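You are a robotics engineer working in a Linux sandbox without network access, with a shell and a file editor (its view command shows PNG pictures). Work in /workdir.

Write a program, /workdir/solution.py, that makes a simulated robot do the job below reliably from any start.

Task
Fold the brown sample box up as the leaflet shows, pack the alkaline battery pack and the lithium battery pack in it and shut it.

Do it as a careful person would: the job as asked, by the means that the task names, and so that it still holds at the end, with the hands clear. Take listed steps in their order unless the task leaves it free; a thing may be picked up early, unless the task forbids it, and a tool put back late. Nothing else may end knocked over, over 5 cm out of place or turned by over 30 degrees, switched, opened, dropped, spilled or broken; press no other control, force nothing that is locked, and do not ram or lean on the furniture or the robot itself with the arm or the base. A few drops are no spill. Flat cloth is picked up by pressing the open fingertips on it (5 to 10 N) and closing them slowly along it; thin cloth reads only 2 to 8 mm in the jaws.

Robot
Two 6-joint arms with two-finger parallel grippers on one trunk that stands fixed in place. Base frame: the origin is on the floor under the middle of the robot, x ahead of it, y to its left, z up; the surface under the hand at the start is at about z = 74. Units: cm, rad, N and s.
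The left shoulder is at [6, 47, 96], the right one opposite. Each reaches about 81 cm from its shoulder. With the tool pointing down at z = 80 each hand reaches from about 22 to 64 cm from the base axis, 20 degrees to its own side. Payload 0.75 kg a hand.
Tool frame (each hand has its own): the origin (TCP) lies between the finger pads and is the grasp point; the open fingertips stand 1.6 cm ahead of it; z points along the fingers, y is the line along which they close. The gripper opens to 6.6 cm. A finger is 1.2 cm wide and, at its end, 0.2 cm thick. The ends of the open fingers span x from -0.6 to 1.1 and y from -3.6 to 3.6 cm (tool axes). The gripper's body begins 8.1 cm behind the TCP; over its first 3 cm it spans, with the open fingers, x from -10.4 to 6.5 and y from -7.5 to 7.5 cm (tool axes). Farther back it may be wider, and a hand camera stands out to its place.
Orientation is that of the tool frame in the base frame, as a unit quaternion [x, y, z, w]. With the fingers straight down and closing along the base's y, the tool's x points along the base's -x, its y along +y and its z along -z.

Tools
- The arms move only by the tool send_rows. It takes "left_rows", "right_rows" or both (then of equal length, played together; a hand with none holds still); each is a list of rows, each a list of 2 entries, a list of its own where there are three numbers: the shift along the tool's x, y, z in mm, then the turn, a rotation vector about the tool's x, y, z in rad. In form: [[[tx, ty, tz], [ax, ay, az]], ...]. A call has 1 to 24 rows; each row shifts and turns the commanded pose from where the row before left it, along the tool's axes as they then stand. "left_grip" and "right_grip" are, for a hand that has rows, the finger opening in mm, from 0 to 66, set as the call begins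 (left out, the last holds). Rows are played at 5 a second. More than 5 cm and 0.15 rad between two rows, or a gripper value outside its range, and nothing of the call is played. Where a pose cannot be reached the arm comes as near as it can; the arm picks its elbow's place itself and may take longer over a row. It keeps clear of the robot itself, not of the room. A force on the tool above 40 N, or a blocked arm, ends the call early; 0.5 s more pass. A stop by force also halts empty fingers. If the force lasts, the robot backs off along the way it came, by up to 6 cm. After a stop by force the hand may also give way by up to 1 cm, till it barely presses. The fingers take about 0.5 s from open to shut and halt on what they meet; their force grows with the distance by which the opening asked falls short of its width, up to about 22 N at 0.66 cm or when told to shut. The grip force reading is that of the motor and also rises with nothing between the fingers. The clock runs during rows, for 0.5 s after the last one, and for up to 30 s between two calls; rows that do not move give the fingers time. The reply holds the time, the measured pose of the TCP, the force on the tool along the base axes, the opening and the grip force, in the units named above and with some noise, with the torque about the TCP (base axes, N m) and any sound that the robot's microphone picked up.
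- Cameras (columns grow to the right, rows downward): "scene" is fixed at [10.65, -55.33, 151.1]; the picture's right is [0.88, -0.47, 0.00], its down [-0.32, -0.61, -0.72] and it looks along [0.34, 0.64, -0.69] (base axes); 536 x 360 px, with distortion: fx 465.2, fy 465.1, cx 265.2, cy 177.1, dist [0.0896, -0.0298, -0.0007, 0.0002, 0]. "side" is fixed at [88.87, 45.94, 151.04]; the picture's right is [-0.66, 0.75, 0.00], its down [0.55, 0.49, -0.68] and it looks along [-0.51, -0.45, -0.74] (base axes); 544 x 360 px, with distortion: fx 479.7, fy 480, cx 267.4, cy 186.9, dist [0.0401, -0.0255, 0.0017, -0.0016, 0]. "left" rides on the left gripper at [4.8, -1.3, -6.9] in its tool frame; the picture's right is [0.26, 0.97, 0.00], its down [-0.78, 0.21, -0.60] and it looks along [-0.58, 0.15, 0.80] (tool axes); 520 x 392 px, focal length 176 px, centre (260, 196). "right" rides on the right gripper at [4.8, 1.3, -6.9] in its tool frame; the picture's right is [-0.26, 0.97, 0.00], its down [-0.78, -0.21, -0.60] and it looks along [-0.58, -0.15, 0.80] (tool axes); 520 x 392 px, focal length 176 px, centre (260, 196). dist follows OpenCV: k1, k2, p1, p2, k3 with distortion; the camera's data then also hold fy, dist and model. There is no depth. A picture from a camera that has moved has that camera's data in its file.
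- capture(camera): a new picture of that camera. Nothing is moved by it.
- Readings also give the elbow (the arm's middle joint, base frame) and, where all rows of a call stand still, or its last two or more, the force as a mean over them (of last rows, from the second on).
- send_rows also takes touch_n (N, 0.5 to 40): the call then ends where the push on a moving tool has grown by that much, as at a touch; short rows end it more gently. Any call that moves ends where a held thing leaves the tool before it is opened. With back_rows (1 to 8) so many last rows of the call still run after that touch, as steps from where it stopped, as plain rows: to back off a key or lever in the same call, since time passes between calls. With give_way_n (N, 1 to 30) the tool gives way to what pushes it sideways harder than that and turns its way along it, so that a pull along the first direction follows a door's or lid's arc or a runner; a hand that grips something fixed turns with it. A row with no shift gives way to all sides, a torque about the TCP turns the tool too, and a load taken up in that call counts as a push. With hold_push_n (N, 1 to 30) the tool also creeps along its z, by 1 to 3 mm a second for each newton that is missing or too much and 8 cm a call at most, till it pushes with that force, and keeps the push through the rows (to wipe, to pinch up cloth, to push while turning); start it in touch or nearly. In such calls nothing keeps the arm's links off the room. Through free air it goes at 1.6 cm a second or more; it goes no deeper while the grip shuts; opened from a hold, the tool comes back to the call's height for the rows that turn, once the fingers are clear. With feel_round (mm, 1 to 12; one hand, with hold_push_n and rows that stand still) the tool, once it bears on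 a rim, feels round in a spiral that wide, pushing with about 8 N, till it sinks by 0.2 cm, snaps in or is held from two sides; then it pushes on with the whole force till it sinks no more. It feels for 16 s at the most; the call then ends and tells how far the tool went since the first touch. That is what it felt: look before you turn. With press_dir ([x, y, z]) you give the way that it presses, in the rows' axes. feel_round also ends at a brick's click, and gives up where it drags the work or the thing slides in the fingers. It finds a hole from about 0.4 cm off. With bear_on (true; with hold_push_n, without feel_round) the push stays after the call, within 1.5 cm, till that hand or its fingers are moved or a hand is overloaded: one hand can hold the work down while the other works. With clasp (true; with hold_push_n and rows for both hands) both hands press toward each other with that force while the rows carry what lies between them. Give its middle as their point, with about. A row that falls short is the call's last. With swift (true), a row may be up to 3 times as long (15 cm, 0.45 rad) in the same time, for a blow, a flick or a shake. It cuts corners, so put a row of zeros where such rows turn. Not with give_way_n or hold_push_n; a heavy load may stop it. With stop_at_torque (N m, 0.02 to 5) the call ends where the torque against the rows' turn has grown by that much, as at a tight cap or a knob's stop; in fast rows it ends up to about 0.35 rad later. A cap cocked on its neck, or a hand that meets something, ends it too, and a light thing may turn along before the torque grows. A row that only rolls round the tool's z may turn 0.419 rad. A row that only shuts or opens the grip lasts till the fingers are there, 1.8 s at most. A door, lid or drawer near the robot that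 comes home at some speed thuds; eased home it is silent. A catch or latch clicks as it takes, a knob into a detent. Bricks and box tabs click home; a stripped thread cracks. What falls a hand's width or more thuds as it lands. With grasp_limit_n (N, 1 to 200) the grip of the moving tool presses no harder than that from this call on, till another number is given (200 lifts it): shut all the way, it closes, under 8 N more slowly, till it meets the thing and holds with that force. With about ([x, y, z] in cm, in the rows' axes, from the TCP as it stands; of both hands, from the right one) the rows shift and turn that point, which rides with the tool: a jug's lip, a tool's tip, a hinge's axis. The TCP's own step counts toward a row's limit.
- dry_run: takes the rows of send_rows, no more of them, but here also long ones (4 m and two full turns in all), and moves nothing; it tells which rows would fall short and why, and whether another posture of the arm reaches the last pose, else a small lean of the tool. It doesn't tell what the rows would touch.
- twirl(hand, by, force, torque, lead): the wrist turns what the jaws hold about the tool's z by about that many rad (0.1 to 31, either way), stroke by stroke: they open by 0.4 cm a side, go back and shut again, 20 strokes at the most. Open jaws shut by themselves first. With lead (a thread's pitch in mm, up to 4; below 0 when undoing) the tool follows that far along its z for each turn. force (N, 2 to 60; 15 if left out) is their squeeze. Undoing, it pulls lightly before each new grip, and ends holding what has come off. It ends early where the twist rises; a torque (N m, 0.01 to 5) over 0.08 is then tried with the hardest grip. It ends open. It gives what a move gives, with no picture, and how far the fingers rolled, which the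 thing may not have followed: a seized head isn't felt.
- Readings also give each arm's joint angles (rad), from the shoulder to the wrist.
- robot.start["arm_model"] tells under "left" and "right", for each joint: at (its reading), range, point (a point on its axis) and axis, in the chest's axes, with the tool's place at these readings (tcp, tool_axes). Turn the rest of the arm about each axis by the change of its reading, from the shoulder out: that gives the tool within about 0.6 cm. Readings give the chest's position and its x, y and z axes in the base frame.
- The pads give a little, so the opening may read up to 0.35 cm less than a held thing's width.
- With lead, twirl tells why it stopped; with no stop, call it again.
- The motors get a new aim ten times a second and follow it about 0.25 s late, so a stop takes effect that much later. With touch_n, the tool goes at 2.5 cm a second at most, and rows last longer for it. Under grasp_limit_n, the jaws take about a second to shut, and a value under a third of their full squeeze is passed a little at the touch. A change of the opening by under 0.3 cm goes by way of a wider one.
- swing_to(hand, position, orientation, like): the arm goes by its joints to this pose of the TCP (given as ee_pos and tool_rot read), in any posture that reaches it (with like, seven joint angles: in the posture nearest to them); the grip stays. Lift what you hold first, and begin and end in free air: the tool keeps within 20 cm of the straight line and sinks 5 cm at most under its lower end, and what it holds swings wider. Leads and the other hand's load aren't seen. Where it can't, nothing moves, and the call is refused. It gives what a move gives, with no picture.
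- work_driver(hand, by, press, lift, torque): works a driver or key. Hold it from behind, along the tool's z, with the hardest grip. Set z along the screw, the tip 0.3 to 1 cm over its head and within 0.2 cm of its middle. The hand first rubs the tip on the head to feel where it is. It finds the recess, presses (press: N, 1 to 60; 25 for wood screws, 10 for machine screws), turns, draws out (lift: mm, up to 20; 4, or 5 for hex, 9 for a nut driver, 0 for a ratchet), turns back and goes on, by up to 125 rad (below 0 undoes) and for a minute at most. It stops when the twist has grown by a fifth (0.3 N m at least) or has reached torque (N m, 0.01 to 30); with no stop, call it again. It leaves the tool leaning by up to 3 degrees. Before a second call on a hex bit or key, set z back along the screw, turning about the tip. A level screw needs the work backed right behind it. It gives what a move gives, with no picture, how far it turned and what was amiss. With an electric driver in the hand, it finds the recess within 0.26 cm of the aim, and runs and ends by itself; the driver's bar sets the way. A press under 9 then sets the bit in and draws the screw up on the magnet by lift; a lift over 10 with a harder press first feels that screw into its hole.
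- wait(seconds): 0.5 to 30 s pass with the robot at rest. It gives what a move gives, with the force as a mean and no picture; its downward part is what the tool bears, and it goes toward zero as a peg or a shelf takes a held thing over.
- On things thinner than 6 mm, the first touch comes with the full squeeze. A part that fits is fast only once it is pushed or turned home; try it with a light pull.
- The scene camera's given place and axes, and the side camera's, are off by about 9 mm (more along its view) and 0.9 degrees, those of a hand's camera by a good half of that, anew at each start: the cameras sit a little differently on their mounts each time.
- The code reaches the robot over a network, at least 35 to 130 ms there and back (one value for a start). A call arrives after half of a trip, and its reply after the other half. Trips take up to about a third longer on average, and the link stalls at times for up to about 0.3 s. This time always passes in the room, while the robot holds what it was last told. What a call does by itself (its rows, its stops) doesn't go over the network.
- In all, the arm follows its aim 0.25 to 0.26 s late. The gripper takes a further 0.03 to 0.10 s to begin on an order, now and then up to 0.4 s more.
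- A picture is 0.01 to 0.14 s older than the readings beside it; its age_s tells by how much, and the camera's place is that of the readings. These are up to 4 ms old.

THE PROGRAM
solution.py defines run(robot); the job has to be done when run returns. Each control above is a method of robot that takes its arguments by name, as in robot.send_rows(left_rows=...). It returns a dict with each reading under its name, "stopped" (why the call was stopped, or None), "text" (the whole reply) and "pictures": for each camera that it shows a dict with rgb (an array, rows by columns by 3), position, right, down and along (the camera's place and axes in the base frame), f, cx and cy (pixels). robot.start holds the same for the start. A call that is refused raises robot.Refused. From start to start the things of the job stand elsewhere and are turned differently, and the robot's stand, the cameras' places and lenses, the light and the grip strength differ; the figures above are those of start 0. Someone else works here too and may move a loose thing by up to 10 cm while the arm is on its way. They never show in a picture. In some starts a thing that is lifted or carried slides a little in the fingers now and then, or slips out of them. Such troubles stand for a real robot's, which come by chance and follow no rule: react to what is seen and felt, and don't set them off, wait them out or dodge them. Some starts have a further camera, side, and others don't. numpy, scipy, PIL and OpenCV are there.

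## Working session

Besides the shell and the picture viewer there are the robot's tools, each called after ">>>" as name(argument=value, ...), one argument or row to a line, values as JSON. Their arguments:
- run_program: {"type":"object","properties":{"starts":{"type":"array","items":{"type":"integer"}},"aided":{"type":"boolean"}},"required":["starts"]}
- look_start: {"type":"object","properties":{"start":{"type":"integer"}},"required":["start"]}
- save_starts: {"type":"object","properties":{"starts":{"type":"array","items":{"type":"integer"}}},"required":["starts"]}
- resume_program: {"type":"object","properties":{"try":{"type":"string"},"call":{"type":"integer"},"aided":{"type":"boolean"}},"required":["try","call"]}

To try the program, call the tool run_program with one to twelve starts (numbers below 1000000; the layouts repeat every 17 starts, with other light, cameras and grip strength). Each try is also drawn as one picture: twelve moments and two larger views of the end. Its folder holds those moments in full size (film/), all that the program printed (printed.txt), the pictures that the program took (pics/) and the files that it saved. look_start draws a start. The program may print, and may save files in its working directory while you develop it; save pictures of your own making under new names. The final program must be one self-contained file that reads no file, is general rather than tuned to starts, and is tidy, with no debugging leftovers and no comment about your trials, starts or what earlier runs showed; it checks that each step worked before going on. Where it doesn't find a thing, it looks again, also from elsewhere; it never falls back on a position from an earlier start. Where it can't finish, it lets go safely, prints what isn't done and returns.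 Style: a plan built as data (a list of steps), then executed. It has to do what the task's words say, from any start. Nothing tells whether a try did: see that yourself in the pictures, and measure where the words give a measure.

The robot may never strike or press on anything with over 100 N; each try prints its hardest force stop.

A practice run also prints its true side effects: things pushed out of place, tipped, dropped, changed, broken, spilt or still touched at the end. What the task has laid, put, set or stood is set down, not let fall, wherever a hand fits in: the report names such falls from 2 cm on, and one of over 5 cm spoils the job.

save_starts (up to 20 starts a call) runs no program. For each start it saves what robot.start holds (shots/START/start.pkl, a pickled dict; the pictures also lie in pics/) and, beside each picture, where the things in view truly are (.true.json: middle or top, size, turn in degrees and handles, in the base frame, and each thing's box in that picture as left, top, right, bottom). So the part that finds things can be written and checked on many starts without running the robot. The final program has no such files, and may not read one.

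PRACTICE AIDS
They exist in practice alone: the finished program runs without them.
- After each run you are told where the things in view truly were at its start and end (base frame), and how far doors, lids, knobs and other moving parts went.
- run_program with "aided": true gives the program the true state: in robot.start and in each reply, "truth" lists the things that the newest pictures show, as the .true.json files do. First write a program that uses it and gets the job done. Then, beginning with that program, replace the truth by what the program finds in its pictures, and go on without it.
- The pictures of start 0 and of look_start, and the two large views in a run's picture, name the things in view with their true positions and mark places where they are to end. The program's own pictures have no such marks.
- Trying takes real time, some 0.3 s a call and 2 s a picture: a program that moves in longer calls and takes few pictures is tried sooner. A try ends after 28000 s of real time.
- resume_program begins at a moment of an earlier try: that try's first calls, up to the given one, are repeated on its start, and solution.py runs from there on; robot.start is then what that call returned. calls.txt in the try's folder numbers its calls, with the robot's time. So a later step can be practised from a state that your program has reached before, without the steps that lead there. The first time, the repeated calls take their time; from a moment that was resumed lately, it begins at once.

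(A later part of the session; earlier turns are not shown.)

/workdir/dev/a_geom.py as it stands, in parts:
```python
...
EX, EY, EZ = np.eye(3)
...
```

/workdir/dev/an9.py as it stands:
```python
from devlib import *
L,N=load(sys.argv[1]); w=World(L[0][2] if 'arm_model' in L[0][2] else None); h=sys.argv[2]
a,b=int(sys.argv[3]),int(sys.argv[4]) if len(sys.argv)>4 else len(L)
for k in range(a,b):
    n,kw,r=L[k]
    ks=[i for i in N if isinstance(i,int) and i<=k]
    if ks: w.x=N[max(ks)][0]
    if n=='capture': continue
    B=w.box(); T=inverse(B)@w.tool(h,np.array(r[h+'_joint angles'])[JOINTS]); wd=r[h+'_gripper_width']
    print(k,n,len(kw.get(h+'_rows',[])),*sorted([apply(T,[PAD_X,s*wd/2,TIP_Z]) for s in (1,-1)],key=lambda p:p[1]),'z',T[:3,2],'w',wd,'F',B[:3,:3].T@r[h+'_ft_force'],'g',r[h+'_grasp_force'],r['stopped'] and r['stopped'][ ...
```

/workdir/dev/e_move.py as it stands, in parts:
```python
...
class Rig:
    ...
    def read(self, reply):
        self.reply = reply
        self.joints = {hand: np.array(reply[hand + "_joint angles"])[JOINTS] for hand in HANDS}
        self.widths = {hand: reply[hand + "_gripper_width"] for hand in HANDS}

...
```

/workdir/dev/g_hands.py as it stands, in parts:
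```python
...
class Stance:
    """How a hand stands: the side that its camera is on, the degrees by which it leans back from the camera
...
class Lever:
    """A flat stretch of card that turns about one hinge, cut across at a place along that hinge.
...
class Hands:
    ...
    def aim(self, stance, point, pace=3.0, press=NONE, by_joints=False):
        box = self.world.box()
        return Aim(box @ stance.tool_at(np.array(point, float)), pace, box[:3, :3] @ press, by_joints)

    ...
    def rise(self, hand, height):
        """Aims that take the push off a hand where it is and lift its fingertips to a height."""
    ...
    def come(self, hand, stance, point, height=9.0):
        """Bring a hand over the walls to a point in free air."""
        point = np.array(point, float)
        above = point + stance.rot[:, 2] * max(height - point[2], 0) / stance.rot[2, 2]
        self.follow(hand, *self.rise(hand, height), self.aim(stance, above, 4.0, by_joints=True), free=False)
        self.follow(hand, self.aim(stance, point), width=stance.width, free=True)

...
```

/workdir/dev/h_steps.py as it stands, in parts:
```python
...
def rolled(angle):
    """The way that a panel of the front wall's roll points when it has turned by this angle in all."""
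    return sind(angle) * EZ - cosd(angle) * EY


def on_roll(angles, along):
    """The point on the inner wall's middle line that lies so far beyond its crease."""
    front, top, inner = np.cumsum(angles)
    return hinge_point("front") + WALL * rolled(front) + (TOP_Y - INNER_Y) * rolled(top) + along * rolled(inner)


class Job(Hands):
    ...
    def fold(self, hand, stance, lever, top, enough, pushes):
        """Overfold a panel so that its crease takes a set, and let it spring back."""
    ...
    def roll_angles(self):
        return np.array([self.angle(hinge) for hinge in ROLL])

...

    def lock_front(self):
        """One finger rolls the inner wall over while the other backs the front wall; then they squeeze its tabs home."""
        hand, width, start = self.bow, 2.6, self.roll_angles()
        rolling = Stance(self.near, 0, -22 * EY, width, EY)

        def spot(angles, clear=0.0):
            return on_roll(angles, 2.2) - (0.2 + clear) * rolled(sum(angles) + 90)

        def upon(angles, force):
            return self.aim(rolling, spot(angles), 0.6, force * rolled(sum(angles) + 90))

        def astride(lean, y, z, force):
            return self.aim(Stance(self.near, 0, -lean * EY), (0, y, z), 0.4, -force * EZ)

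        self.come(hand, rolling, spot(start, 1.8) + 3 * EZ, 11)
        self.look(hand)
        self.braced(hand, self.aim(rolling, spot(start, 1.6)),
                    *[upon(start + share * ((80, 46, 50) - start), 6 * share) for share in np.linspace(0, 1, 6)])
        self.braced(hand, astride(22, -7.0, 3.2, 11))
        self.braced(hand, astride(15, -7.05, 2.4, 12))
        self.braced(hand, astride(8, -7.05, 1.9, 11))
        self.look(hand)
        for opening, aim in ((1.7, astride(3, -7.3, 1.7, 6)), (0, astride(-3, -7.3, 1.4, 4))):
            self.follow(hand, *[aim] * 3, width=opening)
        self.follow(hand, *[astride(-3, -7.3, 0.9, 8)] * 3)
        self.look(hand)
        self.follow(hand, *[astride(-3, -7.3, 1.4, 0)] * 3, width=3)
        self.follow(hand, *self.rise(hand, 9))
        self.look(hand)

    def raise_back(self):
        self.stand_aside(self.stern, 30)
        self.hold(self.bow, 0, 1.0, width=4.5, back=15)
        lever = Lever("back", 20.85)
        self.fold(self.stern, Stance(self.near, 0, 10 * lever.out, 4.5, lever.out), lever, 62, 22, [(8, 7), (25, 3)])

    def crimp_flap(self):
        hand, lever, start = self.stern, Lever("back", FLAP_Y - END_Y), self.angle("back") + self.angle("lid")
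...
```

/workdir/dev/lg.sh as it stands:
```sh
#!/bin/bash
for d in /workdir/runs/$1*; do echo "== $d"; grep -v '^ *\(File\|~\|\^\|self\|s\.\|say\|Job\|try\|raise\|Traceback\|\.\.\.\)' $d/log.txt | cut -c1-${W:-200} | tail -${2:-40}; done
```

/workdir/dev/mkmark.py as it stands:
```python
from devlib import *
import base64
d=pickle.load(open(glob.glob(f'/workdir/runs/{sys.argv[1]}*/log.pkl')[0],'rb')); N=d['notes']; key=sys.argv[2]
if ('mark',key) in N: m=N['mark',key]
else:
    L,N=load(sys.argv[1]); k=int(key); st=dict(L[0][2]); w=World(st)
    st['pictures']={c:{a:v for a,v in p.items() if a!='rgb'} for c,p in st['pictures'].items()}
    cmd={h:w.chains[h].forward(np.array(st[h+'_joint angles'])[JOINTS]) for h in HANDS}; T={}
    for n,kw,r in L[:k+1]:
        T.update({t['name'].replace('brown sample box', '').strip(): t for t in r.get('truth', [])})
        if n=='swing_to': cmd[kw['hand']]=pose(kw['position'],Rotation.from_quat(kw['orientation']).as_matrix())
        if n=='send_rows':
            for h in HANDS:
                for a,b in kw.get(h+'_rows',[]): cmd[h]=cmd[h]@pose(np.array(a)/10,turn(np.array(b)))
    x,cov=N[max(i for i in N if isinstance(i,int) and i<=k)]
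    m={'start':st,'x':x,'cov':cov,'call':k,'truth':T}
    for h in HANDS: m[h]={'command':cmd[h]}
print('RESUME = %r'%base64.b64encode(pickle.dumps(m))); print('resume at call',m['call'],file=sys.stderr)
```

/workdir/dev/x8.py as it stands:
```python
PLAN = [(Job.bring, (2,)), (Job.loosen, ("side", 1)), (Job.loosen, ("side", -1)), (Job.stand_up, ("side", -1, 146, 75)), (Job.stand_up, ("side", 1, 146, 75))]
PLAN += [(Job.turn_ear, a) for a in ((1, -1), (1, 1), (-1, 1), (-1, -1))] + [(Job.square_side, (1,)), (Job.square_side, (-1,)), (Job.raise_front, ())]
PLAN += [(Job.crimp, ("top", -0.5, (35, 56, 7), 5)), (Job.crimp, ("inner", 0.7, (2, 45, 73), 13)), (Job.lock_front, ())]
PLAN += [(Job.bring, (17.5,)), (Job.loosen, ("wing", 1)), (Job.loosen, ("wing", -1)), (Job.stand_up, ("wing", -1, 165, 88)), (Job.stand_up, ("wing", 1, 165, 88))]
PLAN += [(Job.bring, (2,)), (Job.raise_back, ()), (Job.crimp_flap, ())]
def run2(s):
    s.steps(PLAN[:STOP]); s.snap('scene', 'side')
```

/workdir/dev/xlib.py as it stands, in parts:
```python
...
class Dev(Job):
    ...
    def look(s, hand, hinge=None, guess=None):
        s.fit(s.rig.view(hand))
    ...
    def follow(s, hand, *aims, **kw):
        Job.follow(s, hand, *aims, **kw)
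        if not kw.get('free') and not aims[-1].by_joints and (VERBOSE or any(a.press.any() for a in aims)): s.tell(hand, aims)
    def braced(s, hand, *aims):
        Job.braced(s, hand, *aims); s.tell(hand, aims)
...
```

```bash
cd /workdir/dev; W=150 ./lg.sh 030 200 | grep -v '^   look' | tail -60; python3 an9.py 030 left 4
```

```text
== /workdir/runs/030_start6
STEP 12 crimp ('top', -0.5, (35, 56, 7), 5)
  r -0.0 5.5 0.7 e -0.3 0.0 -0.2 F -5 -4 20 #181 t423 37.4 -0.6 -178 | fw=45 lbe=85 lfe=88 ls=82 rbe=91 rfe=92 rs=92
  l 0.0 -10.4 2.9 e -0.0 -0.0 0.0 F 6 -6 5 #185 t428 37.4 -0.6 -178 | fw=45 lbe=85 lfe=88 ls=82 rbe=91 rfe=92 rs=92
  l 0.0 -10.4 2.9 e -0.0 0.2 0.0 F 6 -6 5 #186 t429 37.4 -0.6 -178 | fw=45 iw=4 lbe=85 lfe=88 ls=82 rbe=91 rfe=92 rs=92 wt=11
  l 0.0 -10.7 2.5 e 0.2 -0.1 -0.3 F 5 -4 4 #187 t432 37.3 -0.6 -178 | fw=30 iw=4 lbe=85 lfe=88 ls=82 rbe=91 rfe=92 rs=92 wt=63
  l 0.0 -10.8 2.4 e 0.1 -0.0 -0.1 F -7 4 -5 #189 t439 37.2 -0.6 -178 | fw=31 lbe=85 lfe=88 ls=82 rbe=90 rfe=92 rs=92 wt=33
  l 0.0 -13.4 7.8 e 0.1 0.2 -0.1 F -7 7 -5 #190 t441 37.2 -0.6 -178 | fw=39 lbe=85 lfe=88 ls=82 rbe=90 rfe=92 rs=92 wt=33
MARK 13 #191 t441 37.2 -0.6 -178 | fw=39 lbe=85 lfe=88 ls=82 rbe=90 rfe=92 rs=92 wt=33
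STEP 13 crimp ('inner', 0.7, (2, 45, 73), 13)
  l 0.0 -11.0 3.8 e 0.2 -0.2 -0.2 F 7 -7 3 #195 t447 37.2 -0.6 -178 | fw=39 lbe=85 lfe=88 ls=82 rbe=90 rfe=92 rs=92 wt=33
  l 0.0 -11.0 3.8 e 0.2 0.0 -0.1 F 2 -3 2 #196 t448 37.2 -0.6 -178 | fw=36 iw=2 lbe=85 lfe=88 ls=82 rbe=90 rfe=92 rs=92 wt=34
  l 0.0 -11.5 1.4 e 0.5 -0.1 -0.1 F 8 1 12 #197 t451 37.0 -0.4 -177 | iw=74 lbe=85 lfe=88 ls=82 rbe=90 rfe=92 rs=92 wt=44
  l 0.0 -11.7 2.7 e 0.3 -0.1 -0.4 F -6 8 -0 #199 t458 37.1 -0.4 -178 | fw=14 iw=38 lbe=85 lfe=88 ls=82 rbe=90 rfe=92 rs=92 wt=33
  l 0.0 -12.2 7.5 e 0.2 0.1 -0.2 F 0 2 -6 #200 t460 37.1 -0.4 -178 | fw=14 iw=38 lbe=85 lfe=88 ls=82 rbe=90 rfe=92 rs=92 wt=33
MARK 14 #201 t460 37.1 -0.4 -178 | fw=14 iw=38 lbe=85 lfe=88 ls=82 rbe=90 rfe=92 rs=92 wt=33
STEP 14 lock_front ()
  l -0.0 -6.9 4.2 e 0.1 -0.2 0.2 F 10 -13 15 #205 t469 37.0 -0.5 -178 | fw=78 iw=54 lbe=85 lfe=88 ls=82 rbe=90 rfe=92 rs=92 wt=43
  l -0.0 -7.0 3.2 e 0.1 0.3 1.2 F 1 -2 30 #206 t470 37.0 -0.5 -178 | fw=85 iw=49 lbe=85 lfe=88 ls=82 rbe=90 rfe=92 rs=92 wt=39
  l 0.0 -7.0 2.4 e 0.1 0.6 1.9 F 13 -13 30 #207 t472 37.0 -0.5 -178 | fw=89 iw=49 lbe=85 lfe=91 ls=82 rbe=90 rfe=92 rs=92 wt=41
  l -0.0 -7.0 1.9 e 0.0 0.8 2.3 F 14 -15 32 #208 t473 37.0 -0.5 -178 | fw=91 iw=51 lbe=85 lfe=95 ls=82 rbe=90 rfe=100 rs=92 wt=44
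<run_path>.Failed: a move was stopped: stopped in row 2 (left hand): the force on the tool passed its limit at 40 N (the readings are from after the s

4 send_rows 0 [ -0.1  -16.39   7.83] [ -0.1  -12.13   9.36] z [ 0.    0.34 -0.94] w 4.52 F [-1.55  1.65 -6.3 ] g 0.1 None []
5 send_rows 7 [ -0.04 -17.41   7.71] [ -0.03 -13.49   9.96] z [ 0.    0.5  -0.87] w 4.52 F [-9.2   6.78 -4.9 ] g 0.0 None []
6 send_rows 1 [ -0.07 -16.09   6.17] [ -0.07 -12.98   7.98] z [-0.    0.5  -0.87] w 3.6 F [ 5.73 -5.58  3.  ] g 0.1 None []
8 send_rows 6 [ -0.02 -12.01   2.01] [-0.01 -8.89  3.81] z [-0.    0.5  -0.87] w 3.6 F [ 5.64 -6.16  5.  ] g 0.1 None []
9 send_rows 4 [ -0.01 -10.33   2.82] [ -0.01 -10.16   2.92] z [-0.    0.5  -0.86] w 0.2 F [ 6.25 -5.57  5.  ] g 32.9 None []
10 send_rows 8 [  0.17 -10.96   2.21] [  0.17 -10.72   2.18] z [ 0.   -0.14 -0.99] w 0.24 F [ 4.89 -4.03  4.4 ] g 32.8 None []
11 wait 0 [  0.22 -10.87   2.24] [  0.22 -10.67   2.21] z [ 0.01 -0.15 -0.99] w 0.2 F [ 4.35 -1.82  3.4 ] g 33.2 None []
12 send_rows 7 [  0.1  -10.88   2.25] [  0.1  -10.7    2.34] z [ 0.01  0.43 -0.9 ] w 0.2 F [-6.58  4.48 -4.7 ] g 32.5 None []
13 send_rows 7 [  0.08 -14.72   6.96] [  0.09 -11.66   8.45] z [ 0.    0.44 -0.9 ] w 3.4 F [-6.71  7.18 -5.  ] g 0.1 None []
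15 send_rows 6 [  0.06 -14.33   8.47] [  0.06 -11.1    9.51] z [ 0.    0.31 -0.95] w 3.4 F [ 8.49 -7.83  0.5 ] g 0.1 None []
16 send_rows 1 [ -0.04 -14.11   7.86] [ -0.03 -10.68   8.94] z [-0.01  0.3  -0.95] w 3.6 F [ 3.93 -6.21  2.8 ] g 0.0 None []
18 send_rows 5 [  0.15 -12.87   3.06] [ 0.15 -9.43  4.13] z [ 0.01  0.3  -0.95] w 3.6 F [ 6.54 -7.15  3.3 ] g 0.1 None []
19 send_rows 4 [  0.2  -11.01   3.65] [  0.2  -10.85   3.7 ] z [ 0.    0.3  -0.95] w 0.17 F [ 2.22 -3.45  2.4 ] g 33.2 None []
20 send_rows 9 [  0.48 -11.66   1.37] [  0.48 -11.48   1.27] z [ 0.02 -0.5  -0.86] w 0.2 F [ 8.13  0.91 12.1 ] g 33.3 None []
21 wait 0 [  0.42 -11.71   1.35] [  0.42 -11.54   1.25] z [ 0.02 -0.51 -0.86] w 0.2 F [ 6.06  2.36 10.4 ] g 33.0 None []
22 send_rows 7 [  0.35 -11.87   2.28] [  0.35 -11.7    2.3 ] z [ 0.01  0.09 -1.  ] w 0.17 F [-6.21  8.24 -0.3 ] g 33.0 None []
23 send_rows 6 [  0.23 -13.77   7.08] [  0.24 -10.41   7.42] z [ 0.01  0.1  -0.99] w 3.37 F [ 0.03  1.5  -5.8 ] g 0.0 None []
25 send_rows 8 [  0.06 -18.45   9.74] [  0.06 -15.32  10.99] z [ 0.    0.37 -0.93] w 3.37 F [-7.88  6.26 -3.8 ] g 0.1 None []
26 send_rows 2 [  0.05 -16.55   5.45] [  0.05 -14.16   6.42] z [ 0.    0.37 -0.93] w 2.58 F [ 6.77 -6.64  3.3 ] g 0.1 None []
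28 send_rows 19 [ 0.06 -8.32  3.87] [ 0.07 -5.89  4.84] z [ 0.    0.37 -0.93] w 2.62 F [  9.62 -12.8   14.69] g 0.3 None []
29 send_rows 3 [ 0.06 -7.88  3.95] [ 0.07 -5.56  4.93] z [-0.    0.39 -0.92] w 2.52 F [ 1.15 -2.04 30.1 ] g 0.1 None []
30 send_rows 5 [ 0.06 -7.65  3.94] [ 0.06 -5.21  4.67] z [-0.01  0.29 -0.96] w 2.55 F [ 12.6  -13.5   30.09] g 0.1 None []
31 send_rows 6 [ 0.03 -7.5   3.95] [ 0.04 -4.96  4.39] z [-0.01  0.17 -0.99] w 2.58 F [ 13.77 -14.73  32.29] g 0.2 None []
33 send_rows 9 [-0.01 -7.5   3.91] [-0.   -5.73  4.18] z [-0.01  0.15 -0.99] w 1.8 F [-3.14  2.18  5.3 ] g 4.4 stopped in row 2 (left hand):  []
```

```bash
cd /workdir/dev; sed -n 55,100p g_hands.py; ls ../runs/030_start6 ../runs/030_start6/pics ../runs/030_start6/film; cat mont.py build.sh lg.sh
```

```text
    def aim(self, stance, point, pace=3.0, press=NONE, by_joints=False):
        box = self.world.box()
        return Aim(box @ stance.tool_at(np.array(point, float)), pace, box[:3, :3] @ press, by_joints)

    def touch(self, hand, point, pace=3.0, press=NONE, by_joints=False):
        """An aim for the shut fingertips at a point in the base frame, leaning as far as the reach needs."""
        inward = (self.world.chains[hand].points[0] - point) * [1, 1, 0]
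        lean = np.clip(2.8 * (np.linalg.norm(inward) - 53), 0, 42)
        return Aim(Stance(inward, -lean).tool_at(point), pace, press, by_joints)

    def where(self, hand, stance):
        return stance.point_of(inverse(self.world.box()) @ self.rig.tool(hand))

    def follow(self, hand, *aims, width=None, free=False):
        self.rig.move({hand: aims}, None if width is None else {hand: width}, free=free)

    def rise(self, hand, height):
        """Aims that take the push off a hand where it is and lift its fingertips to a height."""
        tool = self.rig.tool(hand)
        now = apply(tool, [PAD_X, 0, TIP_Z])[2] - TABLE_Z
        self.holding.pop(hand, None)
        if now > height - 0.5:
            return []
        clear = pose(max(4.5 - now, 0) * EZ) @ tool
        return [Aim(tool, 1.0), Aim(clear, 2.0), Aim(clear @ pose((height - max(now, 4.5)) / tool[2, 2] * EZ))]

    def come(self, hand, stance, point, height=9.0):
        """Bring a hand over the walls to a point in free air."""
        point = np.array(point, float)
        above = point + stance.rot[:, 2] * max(height - point[2], 0) / stance.rot[2, 2]
        self.follow(hand, *self.rise(hand, height), self.aim(stance, above, 4.0, by_joints=True), free=False)
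        self.follow(hand, self.aim(stance, point), width=stance.width, free=True)

    def stand_aside(self, hand, y, height=10.0):
        stance = Stance(self.inward[hand], 25, width=self.rig.widths[hand])
        if abs(y) - np.sign(y) * self.where(hand, stance)[1] > 1.0 or hand in self.holding:
            self.come(hand, stance, (0, y, height), height)

    def hold(self, hand, x, y, width=6.0, back=25.0, surface=CARD):
        """Pin the card to the table with the open fingertips."""
        if hand in self.holding and tuple(self.holding[hand][1][:2]) == (x, y):
            return
        stance, point = Stance(self.inward[hand], back, width=width), np.array([x, y, surface])
        self.come(hand, stance, (x, y, 5))
        self.look(hand)
../runs/030_start6:
calls.txt
film
film.png
log.pkl
log.txt
pics
printed.txt
solution.py

../runs/030_start6/film:
00_311s.png
01_329s.png
02_329s.png
03_349s.png
04_370s.png
05_391s.png
06_391s.png
07_413s.png
08_437s.png
09_460s.png
10_460s.png
11_475s.png

../runs/030_start6/pics:
222_left.json
222_left.png
225_right.json
225_right.png
229_left.json
229_left.png
237_left.json
237_left.png
240_left.json
240_left.png
248_left.json
248_left.png
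251_left.json
251_left.png
256_left.json
256_left.png
import sys,cv2,numpy as np,glob,os
# usage: mont.py run scale cols names...
run=glob.glob(f'/workdir/runs/{sys.argv[1]}*')[0]; sc=float(sys.argv[2]); cols=int(sys.argv[3])
names=sys.argv[4:] or sorted(os.path.basename(f)[:-4] for f in glob.glob(run+'/pics/*.png') if not os.path.basename(f).startswith('000'))
ims=[]
for n in names:
    for f in sorted(glob.glob(f'{run}/pics/{n}*.png') or glob.glob(f'{run}/{n}*.png')):
        im=cv2.imread(f); c=np.zeros((392,560,3),np.uint8); h,w=min(392,im.shape[0]),min(560,im.shape[1]); c[:h,:w]=im[:h,:w]
        c=cv2.resize(c,None,fx=sc,fy=sc,interpolation=cv2.INTER_CUBIC if sc>1 else cv2.INTER_AREA)
        c=(255*(c/255.)**0.8).astype(np.uint8)
        cv2.putText(c,os.path.basename(f)[:-4],(4,14),0,.5,(0,255,255),1); ims.append(c)
while len(ims)%cols: ims.append(np.zeros_like(ims[0]))
cv2.imwrite('/workdir/v/a.png',np.vstack([np.hstack(ims[i:i+cols]) for i in range(0,len(ims),cols)]))
#!/bin/bash
# usage: [R="run mark"] build.sh files...
cd /workdir/dev; cat [a-z]_*.py rec.py "$@" > ../solution.py
if [ -n "$R" ]; then python3 mkmark.py $R >> ../solution.py; fi
echo "STOP = ${STOP:-99}" >> ../solution.py
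python3 -m py_compile ../solution.py; date
#!/bin/bash
for d in /workdir/runs/$1*; do echo "== $d"; grep -v '^ *\(File\|~\|\^\|self\|s\.\|say\|Job\|try\|raise\|Traceback\|\.\.\.\)' $d/log.txt | cut -c1-${W:-200} | tail -${2:-40}; done
```

View /workdir/runs/030_start6/film.png

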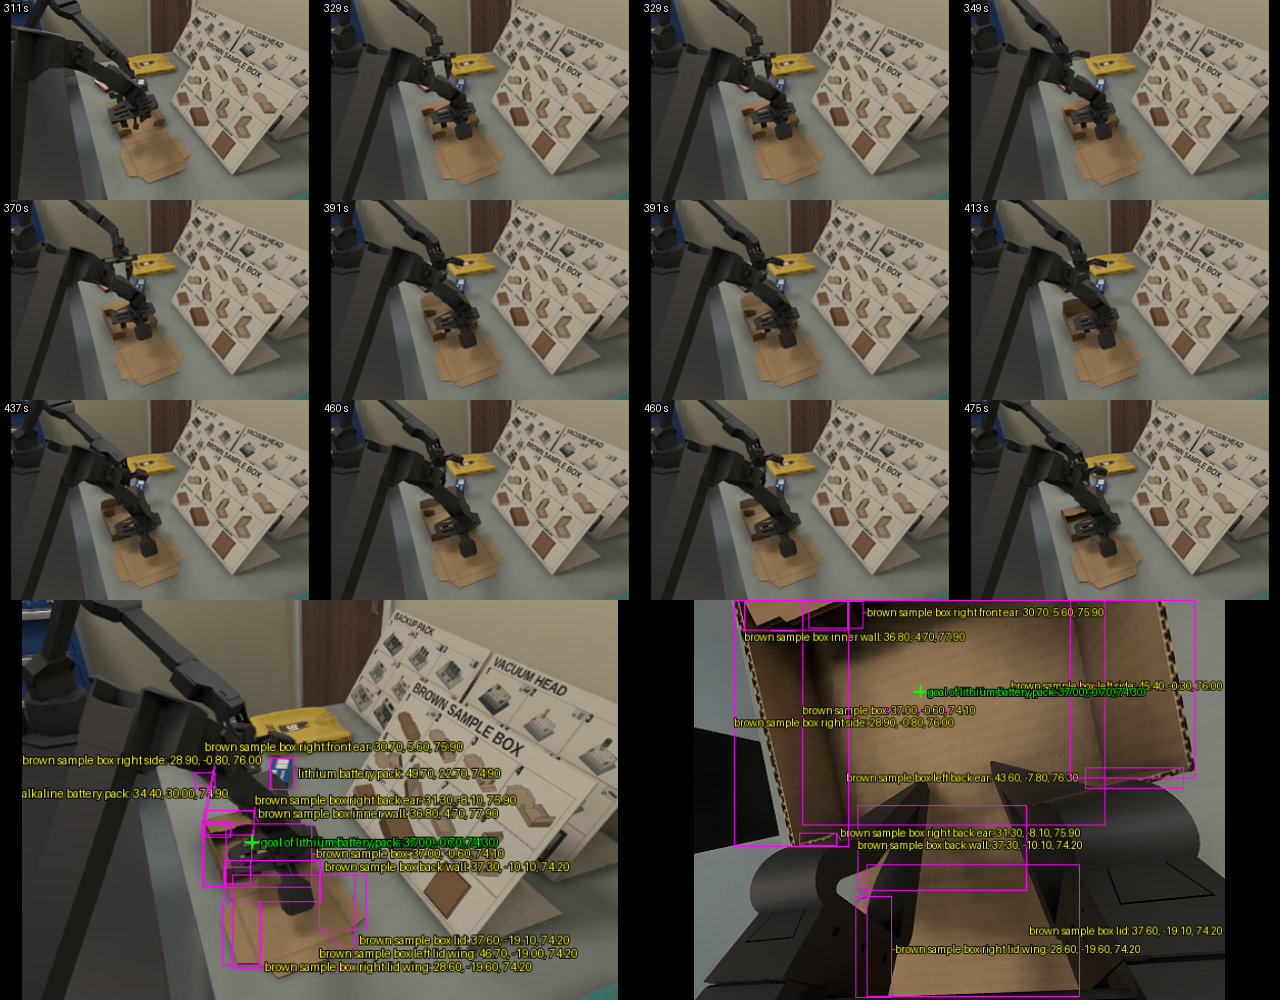

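```bash
cd /workdir/dev; python3 mont.py 030 1.2 2 251_left 256_left; cat a_geom.py | sed -n 1,5p >/dev/null; cat b_arm.py c_world.py
```

```text
# ---------------------------------------------------------------- the arms

JOINTS = [0, 1, 3, 4, 5, 6]
TIP_X, TIP_Z, TIP_HALF = 0.39, 1.6, 0.5


class Chain:
    """Kinematics of one arm, as its motors read."""

    def __init__(self, start, hand):
        model = start["arm_model"][hand]
        chest = pose(start["chest position"], Rotation.from_matrix(np.transpose(start["chest axes"])).as_matrix())
        self.at = np.array(model["at"])[JOINTS]
        self.low, self.high = np.array(model["range"])[JOINTS].T
        self.points = apply(chest, np.array(model["point"])[JOINTS])
        self.axes = np.array([unit(a) for a in np.array(model["axis"])[JOINTS]]) @ chest[:3, :3].T
        self.tool = chest @ pose(model["tcp"], Rotation.from_matrix(np.transpose(model["tool_axes"])).as_matrix())

    def links(self, q):
        """The tool's pose, and each joint's place and axis."""
        t, points, axes = np.eye(4), [], []
        for point, axis, angle in zip(self.points, self.axes, q - self.at):
            points.append(apply(t, point))
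            axes.append(t[:3, :3] @ axis)
            t = t @ about(point, axis * angle)
        return t @ self.tool, np.array(points), np.array(axes)

    def forward(self, q):
        return self.links(q)[0]

    def weight_levers(self, q):
        """How hard the arm's own weight bears on each joint; about 1 at the shoulder at full reach."""
        tool, points, axes = self.links(q)
        middles = (points[1] + points[2]) / 2, (points[2] + points[4]) / 2, (points[4] + tool[:3, 3]) / 2
        levers = np.zeros(6)
        for middle, last in zip(middles, (1, 2, 5)):
            levers[:last + 1] += (np.cross(middle - points, -EZ) * axes).sum(1)[:last + 1] / 120
        return levers

    def solve(self, target, q):
        """Joint angles near q for a tool pose, and by how much they miss it."""
        scale = np.array([1, 1, 1, 20, 20, 20])
        for _ in range(60):
            tool, points, axes = self.links(q)
            miss = gap(tool, target) * scale
            if np.linalg.norm(miss) < 0.005:
                break
            jac = np.hstack([np.cross(axes, tool[:3, 3] - points), 20 * axes]).T
            step = np.linalg.solve(jac.T @ jac + 0.5 * np.eye(6), jac.T @ miss)
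            q = np.clip(q + step * min(1, 0.3 / np.abs(step).max()), self.low + 0.06, self.high - 0.06)
        return q, np.linalg.norm(miss)


# ---------------------------------------------------------------- what the robot knows

def hand_camera_mount(hand):
    s = 1 if hand == "right" else -1
    right, along = unit([-0.2567 * s, 0.9665, 0]), unit([-0.5772, -0.1534 * s, 0.8021])
    down = unit(np.cross(along, right))
    return pose([4.75, 1.3 * s, -6.93], np.column_stack([np.cross(down, along), down, along]))


class View:
    """One picture, with its lens and the arm's readings when it was taken."""

    def __init__(self, camera, picture, joints, widths):
        self.camera, self.lens, self.joints, self.widths = camera, picture, joints, widths
        self.rgb = picture["rgb"].astype(np.float32)
        self.size = np.array(self.rgb.shape[1::-1])
        self.grey = gaussian_filter(self.rgb.mean(2), 0.7)
        self.warmth = gaussian_filter(self.rgb[..., 0] - self.rgb[..., 2], 0.7)

    def pixels(self, points):
        """Pixels of points that are given in the camera's frame."""
        lens = self.lens
        depth = np.maximum(points[..., 2], 0.3)
        x, y = points[..., 0] / depth, points[..., 1] / depth
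        if "dist" in lens:
            k1, k2, p1, p2, k3 = lens["dist"]
            r = np.minimum(x * x + y * y, 1.5)
            g = 1 + r * (k1 + r * (k2 + r * k3))
            x, y = x * g + 2 * p1 * x * y + p2 * (r + 2 * x * x), y * g + p1 * (r + 2 * y * y) + 2 * p2 * x * y
        return np.stack([lens["cx"] + lens["f"] * x, lens["cy"] + lens.get("fy", lens["f"]) * y], -1)

    def inside(self, pixels, margin=3):
        return ((pixels > margin) & (pixels < self.size - 1 - margin)).all(-1)


def sample(image, pixels):
    return map_coordinates(image, [pixels[..., 1], pixels[..., 0]], order=1, mode="nearest")


class World:
    """A Kalman filter over the arms' and cameras' errors, the box's pose and its hinges."""

    def __init__(self, start):
        self.chains = {hand: Chain(start, hand) for hand in HANDS}
        self.fixed = {name: pose(p["position"], Rotation.from_matrix(
            np.column_stack([p["right"], p["down"], p["along"]])).as_matrix())
            for name, p in start["pictures"].items() if name not in HANDS}
        spreads = {"box": [5, 5, 0.15, 0.001, 0.001, 0.3], "hinges": [0.2] * len(HINGES),
                   "jitter": [0.05] * 3 + [0.002] * 3}
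        for hand in HANDS:
            spreads[hand, "offsets"] = [0.025, 0.02, 0.02, 0.05, 0.04, 0.05]
            spreads[hand, "sag"] = [1e-4, 0.015, 0.015, 0.02, 0.02, 1e-4]
            spreads[hand] = [0.4, 0.4, 0.6] + [0.007] * 3
        for name in self.fixed:
            spreads[name] = [0.7, 0.7, 1.2] + [0.012] * 3
        ends = np.cumsum([len(s) for s in spreads.values()])
        self.index = {key: np.arange(end - len(s), end) for (key, s), end in zip(spreads.items(), ends)}
        self.spreads = spreads
        self.x = np.zeros(ends[-1])
        self.cov = np.diag(np.concatenate(list(spreads.values())) ** 2)

    def reset(self, index, values, spreads):
        self.x[index] = values
        self.cov[index, :] = self.cov[:, index] = 0
        self.cov[index, index] = np.square(spreads)

    def place_box(self, x, y, yaw, shift=3.0, twist=0.15):
        self.reset(self.index["box"][[0, 1, 5]], [x, y, yaw], [shift, shift, twist])

    def box_may_have_moved(self, shift, twist):
        index = self.index["box"][[0, 1, 5]]
        self.cov[index, index] += np.square([shift, shift, twist])

    def expect(self, name, angle, spread):
        self.reset(self.index["hinges"][[HINGES.index(name)]], [angle], [spread])

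    def part(self, key, x=None):
        return (self.x if x is None else x)[self.index[key]]

    def angles(self, x=None):
        return dict(zip(HINGES, self.part("hinges", x)))

    def box(self, x=None):
        b = self.part("box", x)
        return pose(b[:3] + TABLE_Z * EZ, turn([b[3], b[4], 0]) @ turn(b[5] * EZ))

    def joint_errors(self, hand, q, x=None):
        return self.part((hand, "offsets"), x) + self.part((hand, "sag"), x) * self.chains[hand].weight_levers(q)

    def tool(self, hand, q, x=None):
        """Where the tool truly is at these readings."""
        return self.chains[hand].forward(q + self.joint_errors(hand, q, x))

    def readings_for(self, hand, target, q):
        """The readings, near q, at which the tool truly is at target, and the miss."""
        errors = self.joint_errors(hand, q)
        true, miss = self.chains[hand].solve(target, q + errors)
        return true - self.joint_errors(hand, true - errors), miss

    def mount(self, hand, x=None):
        return hand_camera_mount(hand) @ nudge(self.part(hand, x))

    def camera(self, view, x=None):
        name = view.camera
        if name in HANDS:
            t = self.tool(name, view.joints[name], x) @ self.mount(name, x)
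        else:
            t = self.fixed[name] @ nudge(self.part(name, x))
        return t @ nudge(self.part("jitter", x))

    def step(self, x, jac, residuals, weights):
        """One Gauss-Newton step from x, with the filter's state as the prior."""
        info = jac.T @ (jac * weights[:, None])
        cov = np.linalg.solve(np.eye(len(x)) + self.cov @ info, self.cov)
        return self.x + cov @ (info @ (x - self.x) - jac.T @ (weights * residuals)), (cov + cov.T) / 2


def finger_edges(width):
    """Points on the fingers' outline as the hand camera sees it, their tangents, and a point within."""
    points, tangents, within = [], [], []
    for s in (1, -1):
        near = np.array([TIP_X + TIP_HALF, s * (width / 2 - 0.04), TIP_Z])
        far = near - 2 * TIP_HALF * EX
        up_near, up_far = np.array([0.189, s * 0.477, -1]), np.array([-0.332, s * 0.084, -1])
        for a, b in ((0.8 * near + 0.2 * far, 0.2 * near + 0.8 * far), (near + 0.3 * up_near, near + 2.2 * up_near),
                     (far + 0.3 * up_far, far + 2.8 * up_far)):
            points += list(np.linspace(a, b, 10))
            tangents += [b - a] * 10
            within += [(near + far + up_near + up_far) / 2] * 10
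    return np.array(points), np.array(tangents), np.array(within)


def edge_normals(view, to_camera, points, tangents, outward):
    """Pixels of edge points, and the edges' normals in the picture."""
    pixels = view.pixels(apply(to_camera, points))
    along = view.pixels(apply(to_camera, points + 0.02 * tangents)) - pixels
    normals = along[:, ::-1] * [1, -1] / (np.linalg.norm(along, axis=1)[:, None] + 1e-9)
    out = view.pixels(apply(to_camera, points + 0.02 * outward)) - pixels
    return pixels, normals * np.where((out * normals).sum(1) < 0, -1, 1)[:, None]


def calibrate_mount(world, view):
    """Find how a hand camera sits on its gripper from the open fingers in its picture."""
    hand = view.camera
    points, tangents, within = finger_edges(view.widths[hand])
    light = gaussian_filter(view.rgb.max(2), 0.6)
    shade = np.log(light + 25)
    to_camera = inverse(hand_camera_mount(hand))
    _, normals = edge_normals(view, to_camera, points, tangents, points - within)
    sideways = np.arange(-1.6, 1.6, 0.08)
    shifts = np.stack(np.meshgrid(sideways, sideways, np.arange(-2, 2.1, 0.25)), -1).reshape(-1, 3)
    pixels = view.pixels(apply(to_camera, points) - shifts[:, None])
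    contrast = sample(shade, pixels + 2.5 * normals) - sample(shade, pixels - 2.5 * normals)
    x = world.x.copy()
    x[world.index[hand][:3]] = shifts[np.minimum(contrast, 0.5).mean(1).argmax()]
    for reach in (6, 4, 3, 2, 2):
        pixels, normals = edge_normals(view, inverse(world.mount(hand, x)), points, tangents, points - within)
        offsets = np.arange(-reach, reach + 0.01, 0.1)
        line = pixels[:, None] + normals[:, None] * offsets[:, None]
        rise = sample(light, line + normals[:, None]) - sample(light, line - normals[:, None])
        miss = -offsets[rise.argmax(1)]
        jac = np.zeros((len(points), len(x)))
        for i in world.index[hand]:
            moved = view.pixels(apply(inverse(world.mount(hand, x + 1e-4 * (np.arange(len(x)) == i))), points))
            jac[:, i] = ((moved - pixels) * normals).sum(1) / 1e-4
        found = rise.max(1) > 10
        x, cov = world.step(x, jac, miss, found / (1 + (3 * miss / reach) ** 2) / 0.7 ** 2)
    if np.mean(found & (np.abs(miss) < 0.8)) < 0.7:
        return False
    world.x, world.cov = x, cov
    return True
```

View /workdir/v/a.png

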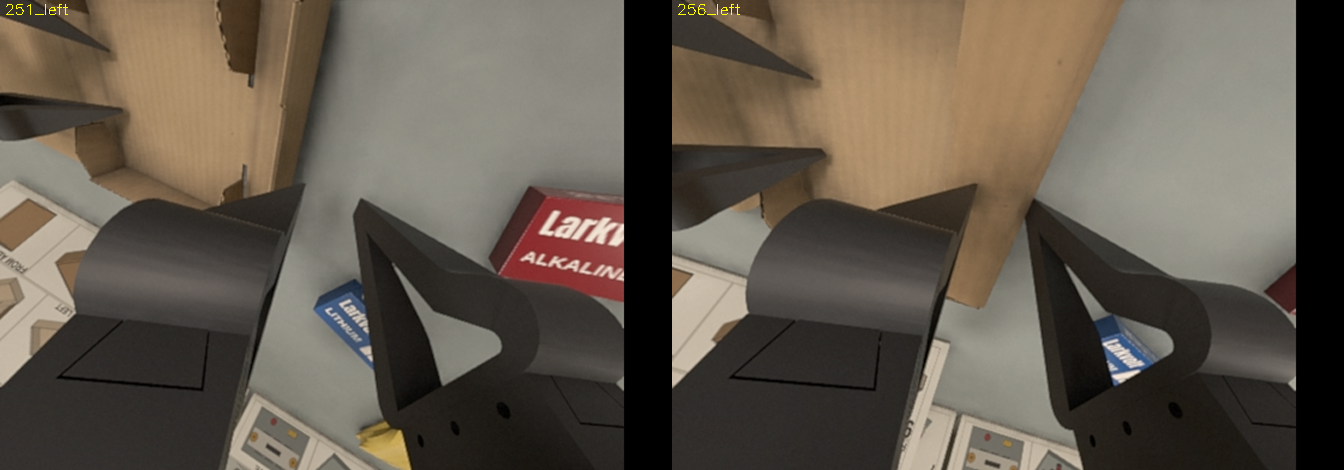

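```bash
cd /workdir/dev; python3 - <<'E'
import re
s=open('h_steps.py').read()
a=s.index('    def lock_front(self):'); b=s.index('    def raise_back(self):')
s=s[:a]+'''    def lock_front(self):
        """One finger rolls the inner wall over while the other backs the front wall; then they squeeze its tabs home."""
        hand, start = self.bow, self.roll_angles()

        def rolling(angles):
            return Stance(self.near, 0, np.interp(sum(angles), (110, 180), (-25, 0)) * EY, 3.8, EY)

        def spot(angles, clear=0.0):
            return on_roll(angles, 2.4) - (0.15 + clear) * rolled(sum(angles) + 90)

        def upon(angles, force):
            return self.aim(rolling(angles), spot(angles), 0.6, force * rolled(sum(angles) + 90))

        def astride(outer, width, z, down, inward):
            return self.aim(Stance(self.near, width=width, finger=-EY), (0, outer, z), 0.4, inward * EY - down * EZ)

        self.come(hand, rolling(start), spot(start, 1.8) + 3 * EZ, 11)
        self.look(hand)
        self.braced(hand, self.aim(rolling(start), spot(start, 1.6)),
                    *[upon(start + share * ((80, 45, 50) - start), 5 * share) for share in np.linspace(0, 1, 6)])
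        self.braced(hand, astride(-9.0, 3.8, 3.75, 7, 0))
        self.braced(hand, astride(-9.0, 3.8, 3.2, 8, 0))
        self.follow(hand, *[astride(-8.15, 3.0, 3.1, 8, 0)] * 3, width=3.0)
        self.look(hand)
        self.braced(hand, astride(-8.15, 3.0, 2.6, 10, 1))
        self.braced(hand, astride(-8.15, 3.0, 2.2, 10, 1))
        self.look(hand)
        self.follow(hand, *[astride(-8.0, 2.2, 1.7, 9, 2)] * 3, width=2.2)
        self.look(hand)
        self.follow(hand, *[astride(-7.85, 1.5, 1.3, 8, 2)] * 3, width=1.5)
        self.follow(hand, *[astride(-7.8, 1.0, 1.1, 8, 2)] * 4, width=0)
        self.look(hand)
        self.follow(hand, *[astride(-8.8, 3.0, 1.4, 0, 0)] * 3, width=3)
        self.follow(hand, *self.rise(hand, 9))
        self.look(hand)

'''+s[b:]
open('h_steps.py','w').write(s)
E
STOP=15 R="029 12" ./build.sh xlib.py x8.py
```

```text
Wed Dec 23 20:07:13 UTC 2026resume at call 177
```

>>> resume_program(
  try="029_start6",
  call=177,
  aided=true,
)

```text
start 6: the program ran to its end; ended at 486 s after 45 calls; force stops 0; side effects: sample box is still touched; sample box front is still touched; sample box roll is still touched; sample box inner is still touched; picture: runs/031_start6/film.png
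truly, at the start (base frame, cm): brown sample box middle [43.4, -2.2, 74.1], turned -176.0 degrees; alkaline battery pack middle [34.4, 30.0, 74.9], turned 106.0 degrees; brown sample box inside top [43.4, -2.4, 74.3], turned -176.0 degrees; lithium battery pack middle [49.7, 22.7, 74.9], turned 64.0 degrees; brown sample box right side middle [33.4, -2.9, 74.1], turned to 0.0 degrees (shut 90.0, open 0.0); brown sample box right front ear middle [32.7, 6.6, 74.1], turned to 0.0 degrees (shut 90.0, open 0.0); brown sample box right back ear middle [34.1, -12.3, 74.1], turned to 0.0 degrees (shut 90.0, open 0.0); brown sample box front wall middle [42.7, 7.3, 74.1], turned to -0.0 degrees (shut 90.0, open 0.0); brown sample box back wall middle [44.1, -11.7, 74.1], turned to -0.0 degrees (shut 90.0, open 0.0); brown sample box wall top middle [42.6, 9.5, 74.1], turned to 0.0 degrees (shut 90.0, open 0.0); brown sample box inner wall middle [42.4, 11.6, 74.1], turned to 0.0 degrees (shut 90.0, open 0.0); brown sample box left side middle [53.4, -1.5, 74.1], turned to 0.0 degrees (shut 90.0, open 0.0); brown sample box right lid wing middle [35.7, -21.6, 74.1], turned to 0.0 degrees (shut 90.0, open 0.0); yellow t-shirt middle [61.5, 42.0, 75.1], its own corners (two of the hem, then the upper outer ends) [[73.5, 44.4, 75.3], [73.3, 37.8, 74.9], [64.7, 35.0, 74.9], [64.8, 49.2, 75.1]], the middle of its top edge [74.0, 42.2, 74.8], 27% lying open; brown sample box lid middle [44.8, -20.7, 74.1], turned to -0.0 degrees (shut 90.0, open 0.0); brown sample box left front ear middle [52.7, 8.1, 74.1], turned to 0.0 degrees (shut 90.0, open 0.0)
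truly, at the end (base frame, cm): brown sample box middle [36.9, 0.0, 77.4], turned -176.0 degrees; alkaline battery pack middle [34.4, 30.0, 74.9], turned 106.0 degrees; brown sample box inside top [36.9, -0.2, 77.5], turned -176.0 degrees; lithium battery pack middle [49.7, 22.7, 74.9], turned 64.0 degrees; brown sample box inner wall middle [36.5, 6.7, 84.4], turned to 101.0 degrees (shut 90.0, open 0.0); brown sample box front wall middle [36.4, 7.7, 82.4], turned to 38.8 degrees (shut 90.0, open 0.0); brown sample box wall top middle [36.4, 8.5, 84.4], turned to 24.0 degrees (shut 90.0, open 0.0); brown sample box back wall middle [37.5, -8.8, 74.1], turned to 25.6 degrees (shut 90.0, open 0.0); brown sample box right back ear middle [31.5, -7.7, 75.9], turned to 90.4 degrees (shut 90.0, open 0.0); brown sample box right front ear middle [30.8, 5.4, 82.1], turned to 92.7 degrees (shut 90.0, open 0.0); brown sample box left front ear middle [42.5, 6.4, 82.4], turned to 81.5 degrees (shut 90.0, open 0.0); brown sample box left back ear middle [43.5, -7.2, 75.9], turned to 84.8 degrees (shut 90.0, open 0.0); brown sample box right side middle [28.9, -1.3, 79.1], turned to 92.2 degrees (shut 90.0, open 0.0); brown sample box left side middle [45.2, -0.3, 79.1], turned to 87.0 degrees (shut 90.0, open 0.0); brown sample box lid middle [38.1, -17.8, 74.2], turned to -0.2 degrees (shut 90.0, open 0.0); brown sample box right lid wing middle [29.0, -18.6, 74.2], turned to 1.0 degrees (shut 90.0, open 0.0)
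truly, parts that move: brown sample box right side turns from 90 (shut) to 0 (open) degrees: 0 at the start, 0 to 92.4 on the way, 92.2 at the end; brown sample box right front ear turns from 90 (shut) to 0 (open) degrees: 0 at the start, 0 to 111.2 on the way, 92.7 at the end; brown sample box right back ear turns from 90 (shut) to 0 (open) degrees: 0 at the start, 0 to 90.6 on the way, 90.4 at the end; brown sample box front wall turns from 90 (shut) to 0 (open) degrees: -0 at the start, -0.3 to 91.7 on the way, 38.8 at the end; brown sample box back wall turns from 90 (shut) to 0 (open) degrees: -0 at the start, -0 to 25.6 on the way, 25.6 at the end; brown sample box wall top turns from 90 (shut) to 0 (open) degrees: 0 at the start, 0 to 64.7 on the way, 24 at the end; brown sample box inner wall turns from 90 (shut) to 0 (open) degrees: 0 at the start, 0 to 112 on the way, 101 at the end; brown sample box left side turns from 90 (shut) to 0 (open) degrees: 0 at the start, 0 to 92.7 on the way, 87 at the end
```

```bash
cd /workdir/dev; W=150 ./lg.sh 031 200 | grep -v '^   look' | sed -n '/STEP 14/,$p'; python3 an9.py 031 left 26
```

```text
STEP 14 lock_front ()
  l -0.0 -7.4 4.6 e 0.1 -0.3 -0.4 F 7 -13 5 #205 t468 37.0 -0.2 -177 | fw=66 iw=61 lbe=85 lfe=100 ls=83 rbe=90 rfe=92 rs=92 wt=54
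  l 0.0 -7.1 3.7 e 0.0 0.1 -0.0 F 6 -9 10 #206 t470 37.0 -0.1 -177 | fw=76 iw=62 lbe=85 lfe=115 ls=90 rbe=90 rfe=92 rs=92 wt=54
  l -0.0 -7.1 3.2 e -0.1 0.3 0.4 F -3 5 19 #207 t470 37.1 -0.1 -177 | fw=80 iw=65 lbe=85 lfe=119 ls=93 rbe=90 rfe=92 rs=92 wt=52
  l -0.0 -6.7 3.1 e 0.0 -0.1 0.4 F 7 -12 17 #208 t472 37.1 -0.1 -177 | fw=81 iw=78 lbe=85 lfe=118 ls=93 rbe=90 rfe=92 rs=92 wt=40
  l 0.0 -6.7 2.6 e -0.1 0.1 0.9 F 6 -11 24 #210 t473 37.1 -0.1 -177 | fw=82 iw=78 lbe=85 lfe=118 ls=93 rbe=90 rfe=92 rs=92 wt=40
  l 0.0 -6.7 2.2 e -0.1 0.4 1.1 F 3 -5 26 #211 t475 37.1 -0.1 -177 | fw=88 iw=79 lbe=85 lfe=120 ls=93 rbe=90 rfe=92 rs=92 wt=37
  l 0.0 -6.9 1.7 e -0.1 0.7 1.5 F 4 -4 31 #213 t477 37.1 -0.1 -177 | fw=92 iw=96 lbe=85 lfe=119 ls=93 rbe=90 rfe=111 rs=92 wt=22
  l 0.0 -7.1 1.3 e -0.2 0.8 1.8 F -0 -1 36 #215 t480 37.1 -0.1 -177 | fw=92 iw=111 lbe=85 lfe=111 ls=93 rbe=90 rfe=109 rs=92 wt=12
  l 0.0 -7.3 1.1 e -0.3 0.9 2.0 F 1 -0 35 #216 t482 37.1 -0.1 -177 | fw=92 iw=112 lbe=85 lfe=108 ls=93 rbe=90 rfe=107 rs=92 wt=14
  l -0.0 -7.3 1.4 e 0.2 0.3 -0.2 F 3 -2 1 #218 t484 37.0 0.1 -177 | fw=75 iw=95 lbe=85 lfe=88 ls=87 rbe=90 rfe=93 rs=92 wt=32
  l 0.2 -7.0 9.1 e 0.2 0.1 -1.0 F -1 8 -14 #219 t486 36.9 0.0 -176 tilt25 | bw=25 fw=40 iw=101 lbe=85 lfe=82 ls=87 rbe=90 rfe=93 rs=92 wt=24
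MARK 15 #220 t486 36.9 0.0 -176 tilt25 | bw=25 fw=40 iw=101 lbe=85 lfe=82 ls=87 rbe=90 rfe=93 rs=92 wt=24
26 send_rows 2 [  0.08 -17.45   4.92] [  0.07 -14.03   6.5 ] z [ 0.    0.42 -0.91] w 3.77 F [ 5.63 -6.45  3.8 ] g 0.0 None []
28 send_rows 19 [ 0.06 -9.58  4.21] [ 0.06 -5.81  4.3 ] z [ 0.    0.02 -1.  ] w 3.77 F [  7.27 -12.56   4.8 ] g 0.1 None []
29 send_rows 3 [ 0.05 -8.91  3.74] [ 0.05 -5.1   3.74] z [-0. -0. -1.] w 3.81 F [ 6.4  -8.73  9.9 ] g 0.6 None []
30 send_rows 2 [-0.06 -8.67  3.62] [-0.05 -4.93  3.65] z [-0.    0.01 -1.  ] w 3.74 F [-2.63  4.69 19.2 ] g 0.2 None []
31 send_rows 4 [ 0.   -8.36  3.54] [ 0.01 -5.06  3.54] z [ 0.  0. -1.] w 3.3 F [  7.41 -11.57  17.2 ] g 9.8 None []
33 send_rows 3 [-0.12 -8.22  3.54] [-0.1  -4.96  3.55] z [-0.  0. -1.] w 3.26 F [  5.66 -11.34  23.7 ] g 9.6 None []
34 send_rows 4 [-0.1  -7.9   3.32] [-0.07 -4.64  3.36] z [-0.01  0.01 -1.  ] w 3.26 F [ 2.91 -5.03 25.6 ] g 9.2 None []
36 send_rows 7 [-0.08 -7.64  3.22] [-0.06 -4.75  3.27] z [-0.01  0.02 -1.  ] w 2.89 F [ 3.56 -3.95 30.6 ] g 20.8 None []
38 send_rows 8 [-0.24 -7.6   3.1 ] [-0.22 -5.08  3.17] z [-0.02  0.03 -1.  ] w 2.52 F [-0.24 -1.2  35.8 ] g 33.0 None []
39 send_rows 9 [-0.29 -7.58  3.07] [-0.28 -5.17  3.15] z [-0.02  0.03 -1.  ] w 2.41 F [ 1.41 -0.17 34.9 ] g 30.9 None []
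41 send_rows 7 [ 0.22 -8.55  1.21] [ 0.21 -5.42  1.22] z [ 0.  0. -1.] w 3.13 F [ 3.04 -1.61  1.3 ] g 10.9 None []
42 send_rows 5 [ 0.45 -8.54  8.1 ] [ 0.43 -5.34  8.09] z [ 0.01 -0.   -1.  ] w 3.2 F [ -1.22   7.85 -14.2 ] g 12.1 None []
```

```bash
cd /workdir/dev; python3 - <<'E'
import re
s=open('h_steps.py').read()
a=s.index('    def lock_front(self):'); b=s.index('    def raise_back(self):')
s=s[:a]+'''    def set_front(self):
        lever = Lever("front", 4.0)
        self.fold(self.bow, Stance(self.near, 0, 15 * lever.out, 6.0, lever.out), lever, 84, 36, [(30, 7), (60, 0)])

    def lock_front(self):
        """One finger rolls the inner wall over while the other backs the front wall; then they squeeze its tabs home."""
        hand, start = self.bow, self.roll_angles()
        rolling = Stance(self.near, 0, -42 * EY, 3.1, EY)
        first = on_roll(start, 2.4) - 0.15 * rolled(sum(start) + 90)
        away = -rolled(sum(start) + 90)

        def astride(lean, outer, width, z, down, inward, pace=0.4):
            return self.aim(Stance(self.near, 0, -lean * EY, width, -EY), (0, outer, z), pace, inward * EY - down * EZ)

        self.come(hand, rolling, first + 1.8 * away + 2 * EZ, 11)
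        self.look(hand)
        self.braced(hand, self.aim(rolling, first + 1.5 * away), self.aim(rolling, first, 0.6),
                    astride(42, -9.0, 3.1, 2.85, 1, 4, 0.6))
        self.braced(hand, astride(42, -8.1, 3.1, 2.9, 0, 6))
        self.braced(hand, astride(25, -8.1, 3.1, 2.9, 3, 6, 0.6))
        self.braced(hand, astride(10, -8.1, 3.1, 2.6, 6, 4, 0.6))
        self.look(hand)
        self.braced(hand, astride(0, -8.1, 3.1, 2.3, 8, 2, 0.6))
        self.look(hand)
        self.follow(hand, *[astride(0, -8.0, 2.2, 1.7, 9, 1)] * 3, width=2.2)
        self.look(hand)
        self.follow(hand, *[astride(0, -7.85, 1.5, 1.3, 8, 1)] * 3, width=1.5)
        self.follow(hand, *[astride(0, -7.8, 1.0, 1.1, 8, 1)] * 4, width=0)
        self.look(hand)
        self.follow(hand, *[astride(0, -9.3, 5.0, 1.4, 0, 0, 1.0)] * 3, width=5)
        self.follow(hand, *self.rise(hand, 9))
        self.look(hand)

'''+s[b:]
open('h_steps.py','w').write(s)
s=open('x8.py').read().replace("(Job.lock_front, ())","(Job.set_front, ()), (Job.lock_front, ())")
open('x8.py','w').write(s)
E
STOP=16 R="029 12" ./build.sh xlib.py x8.py
```

```text
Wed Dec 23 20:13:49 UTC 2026resume at call 177
```

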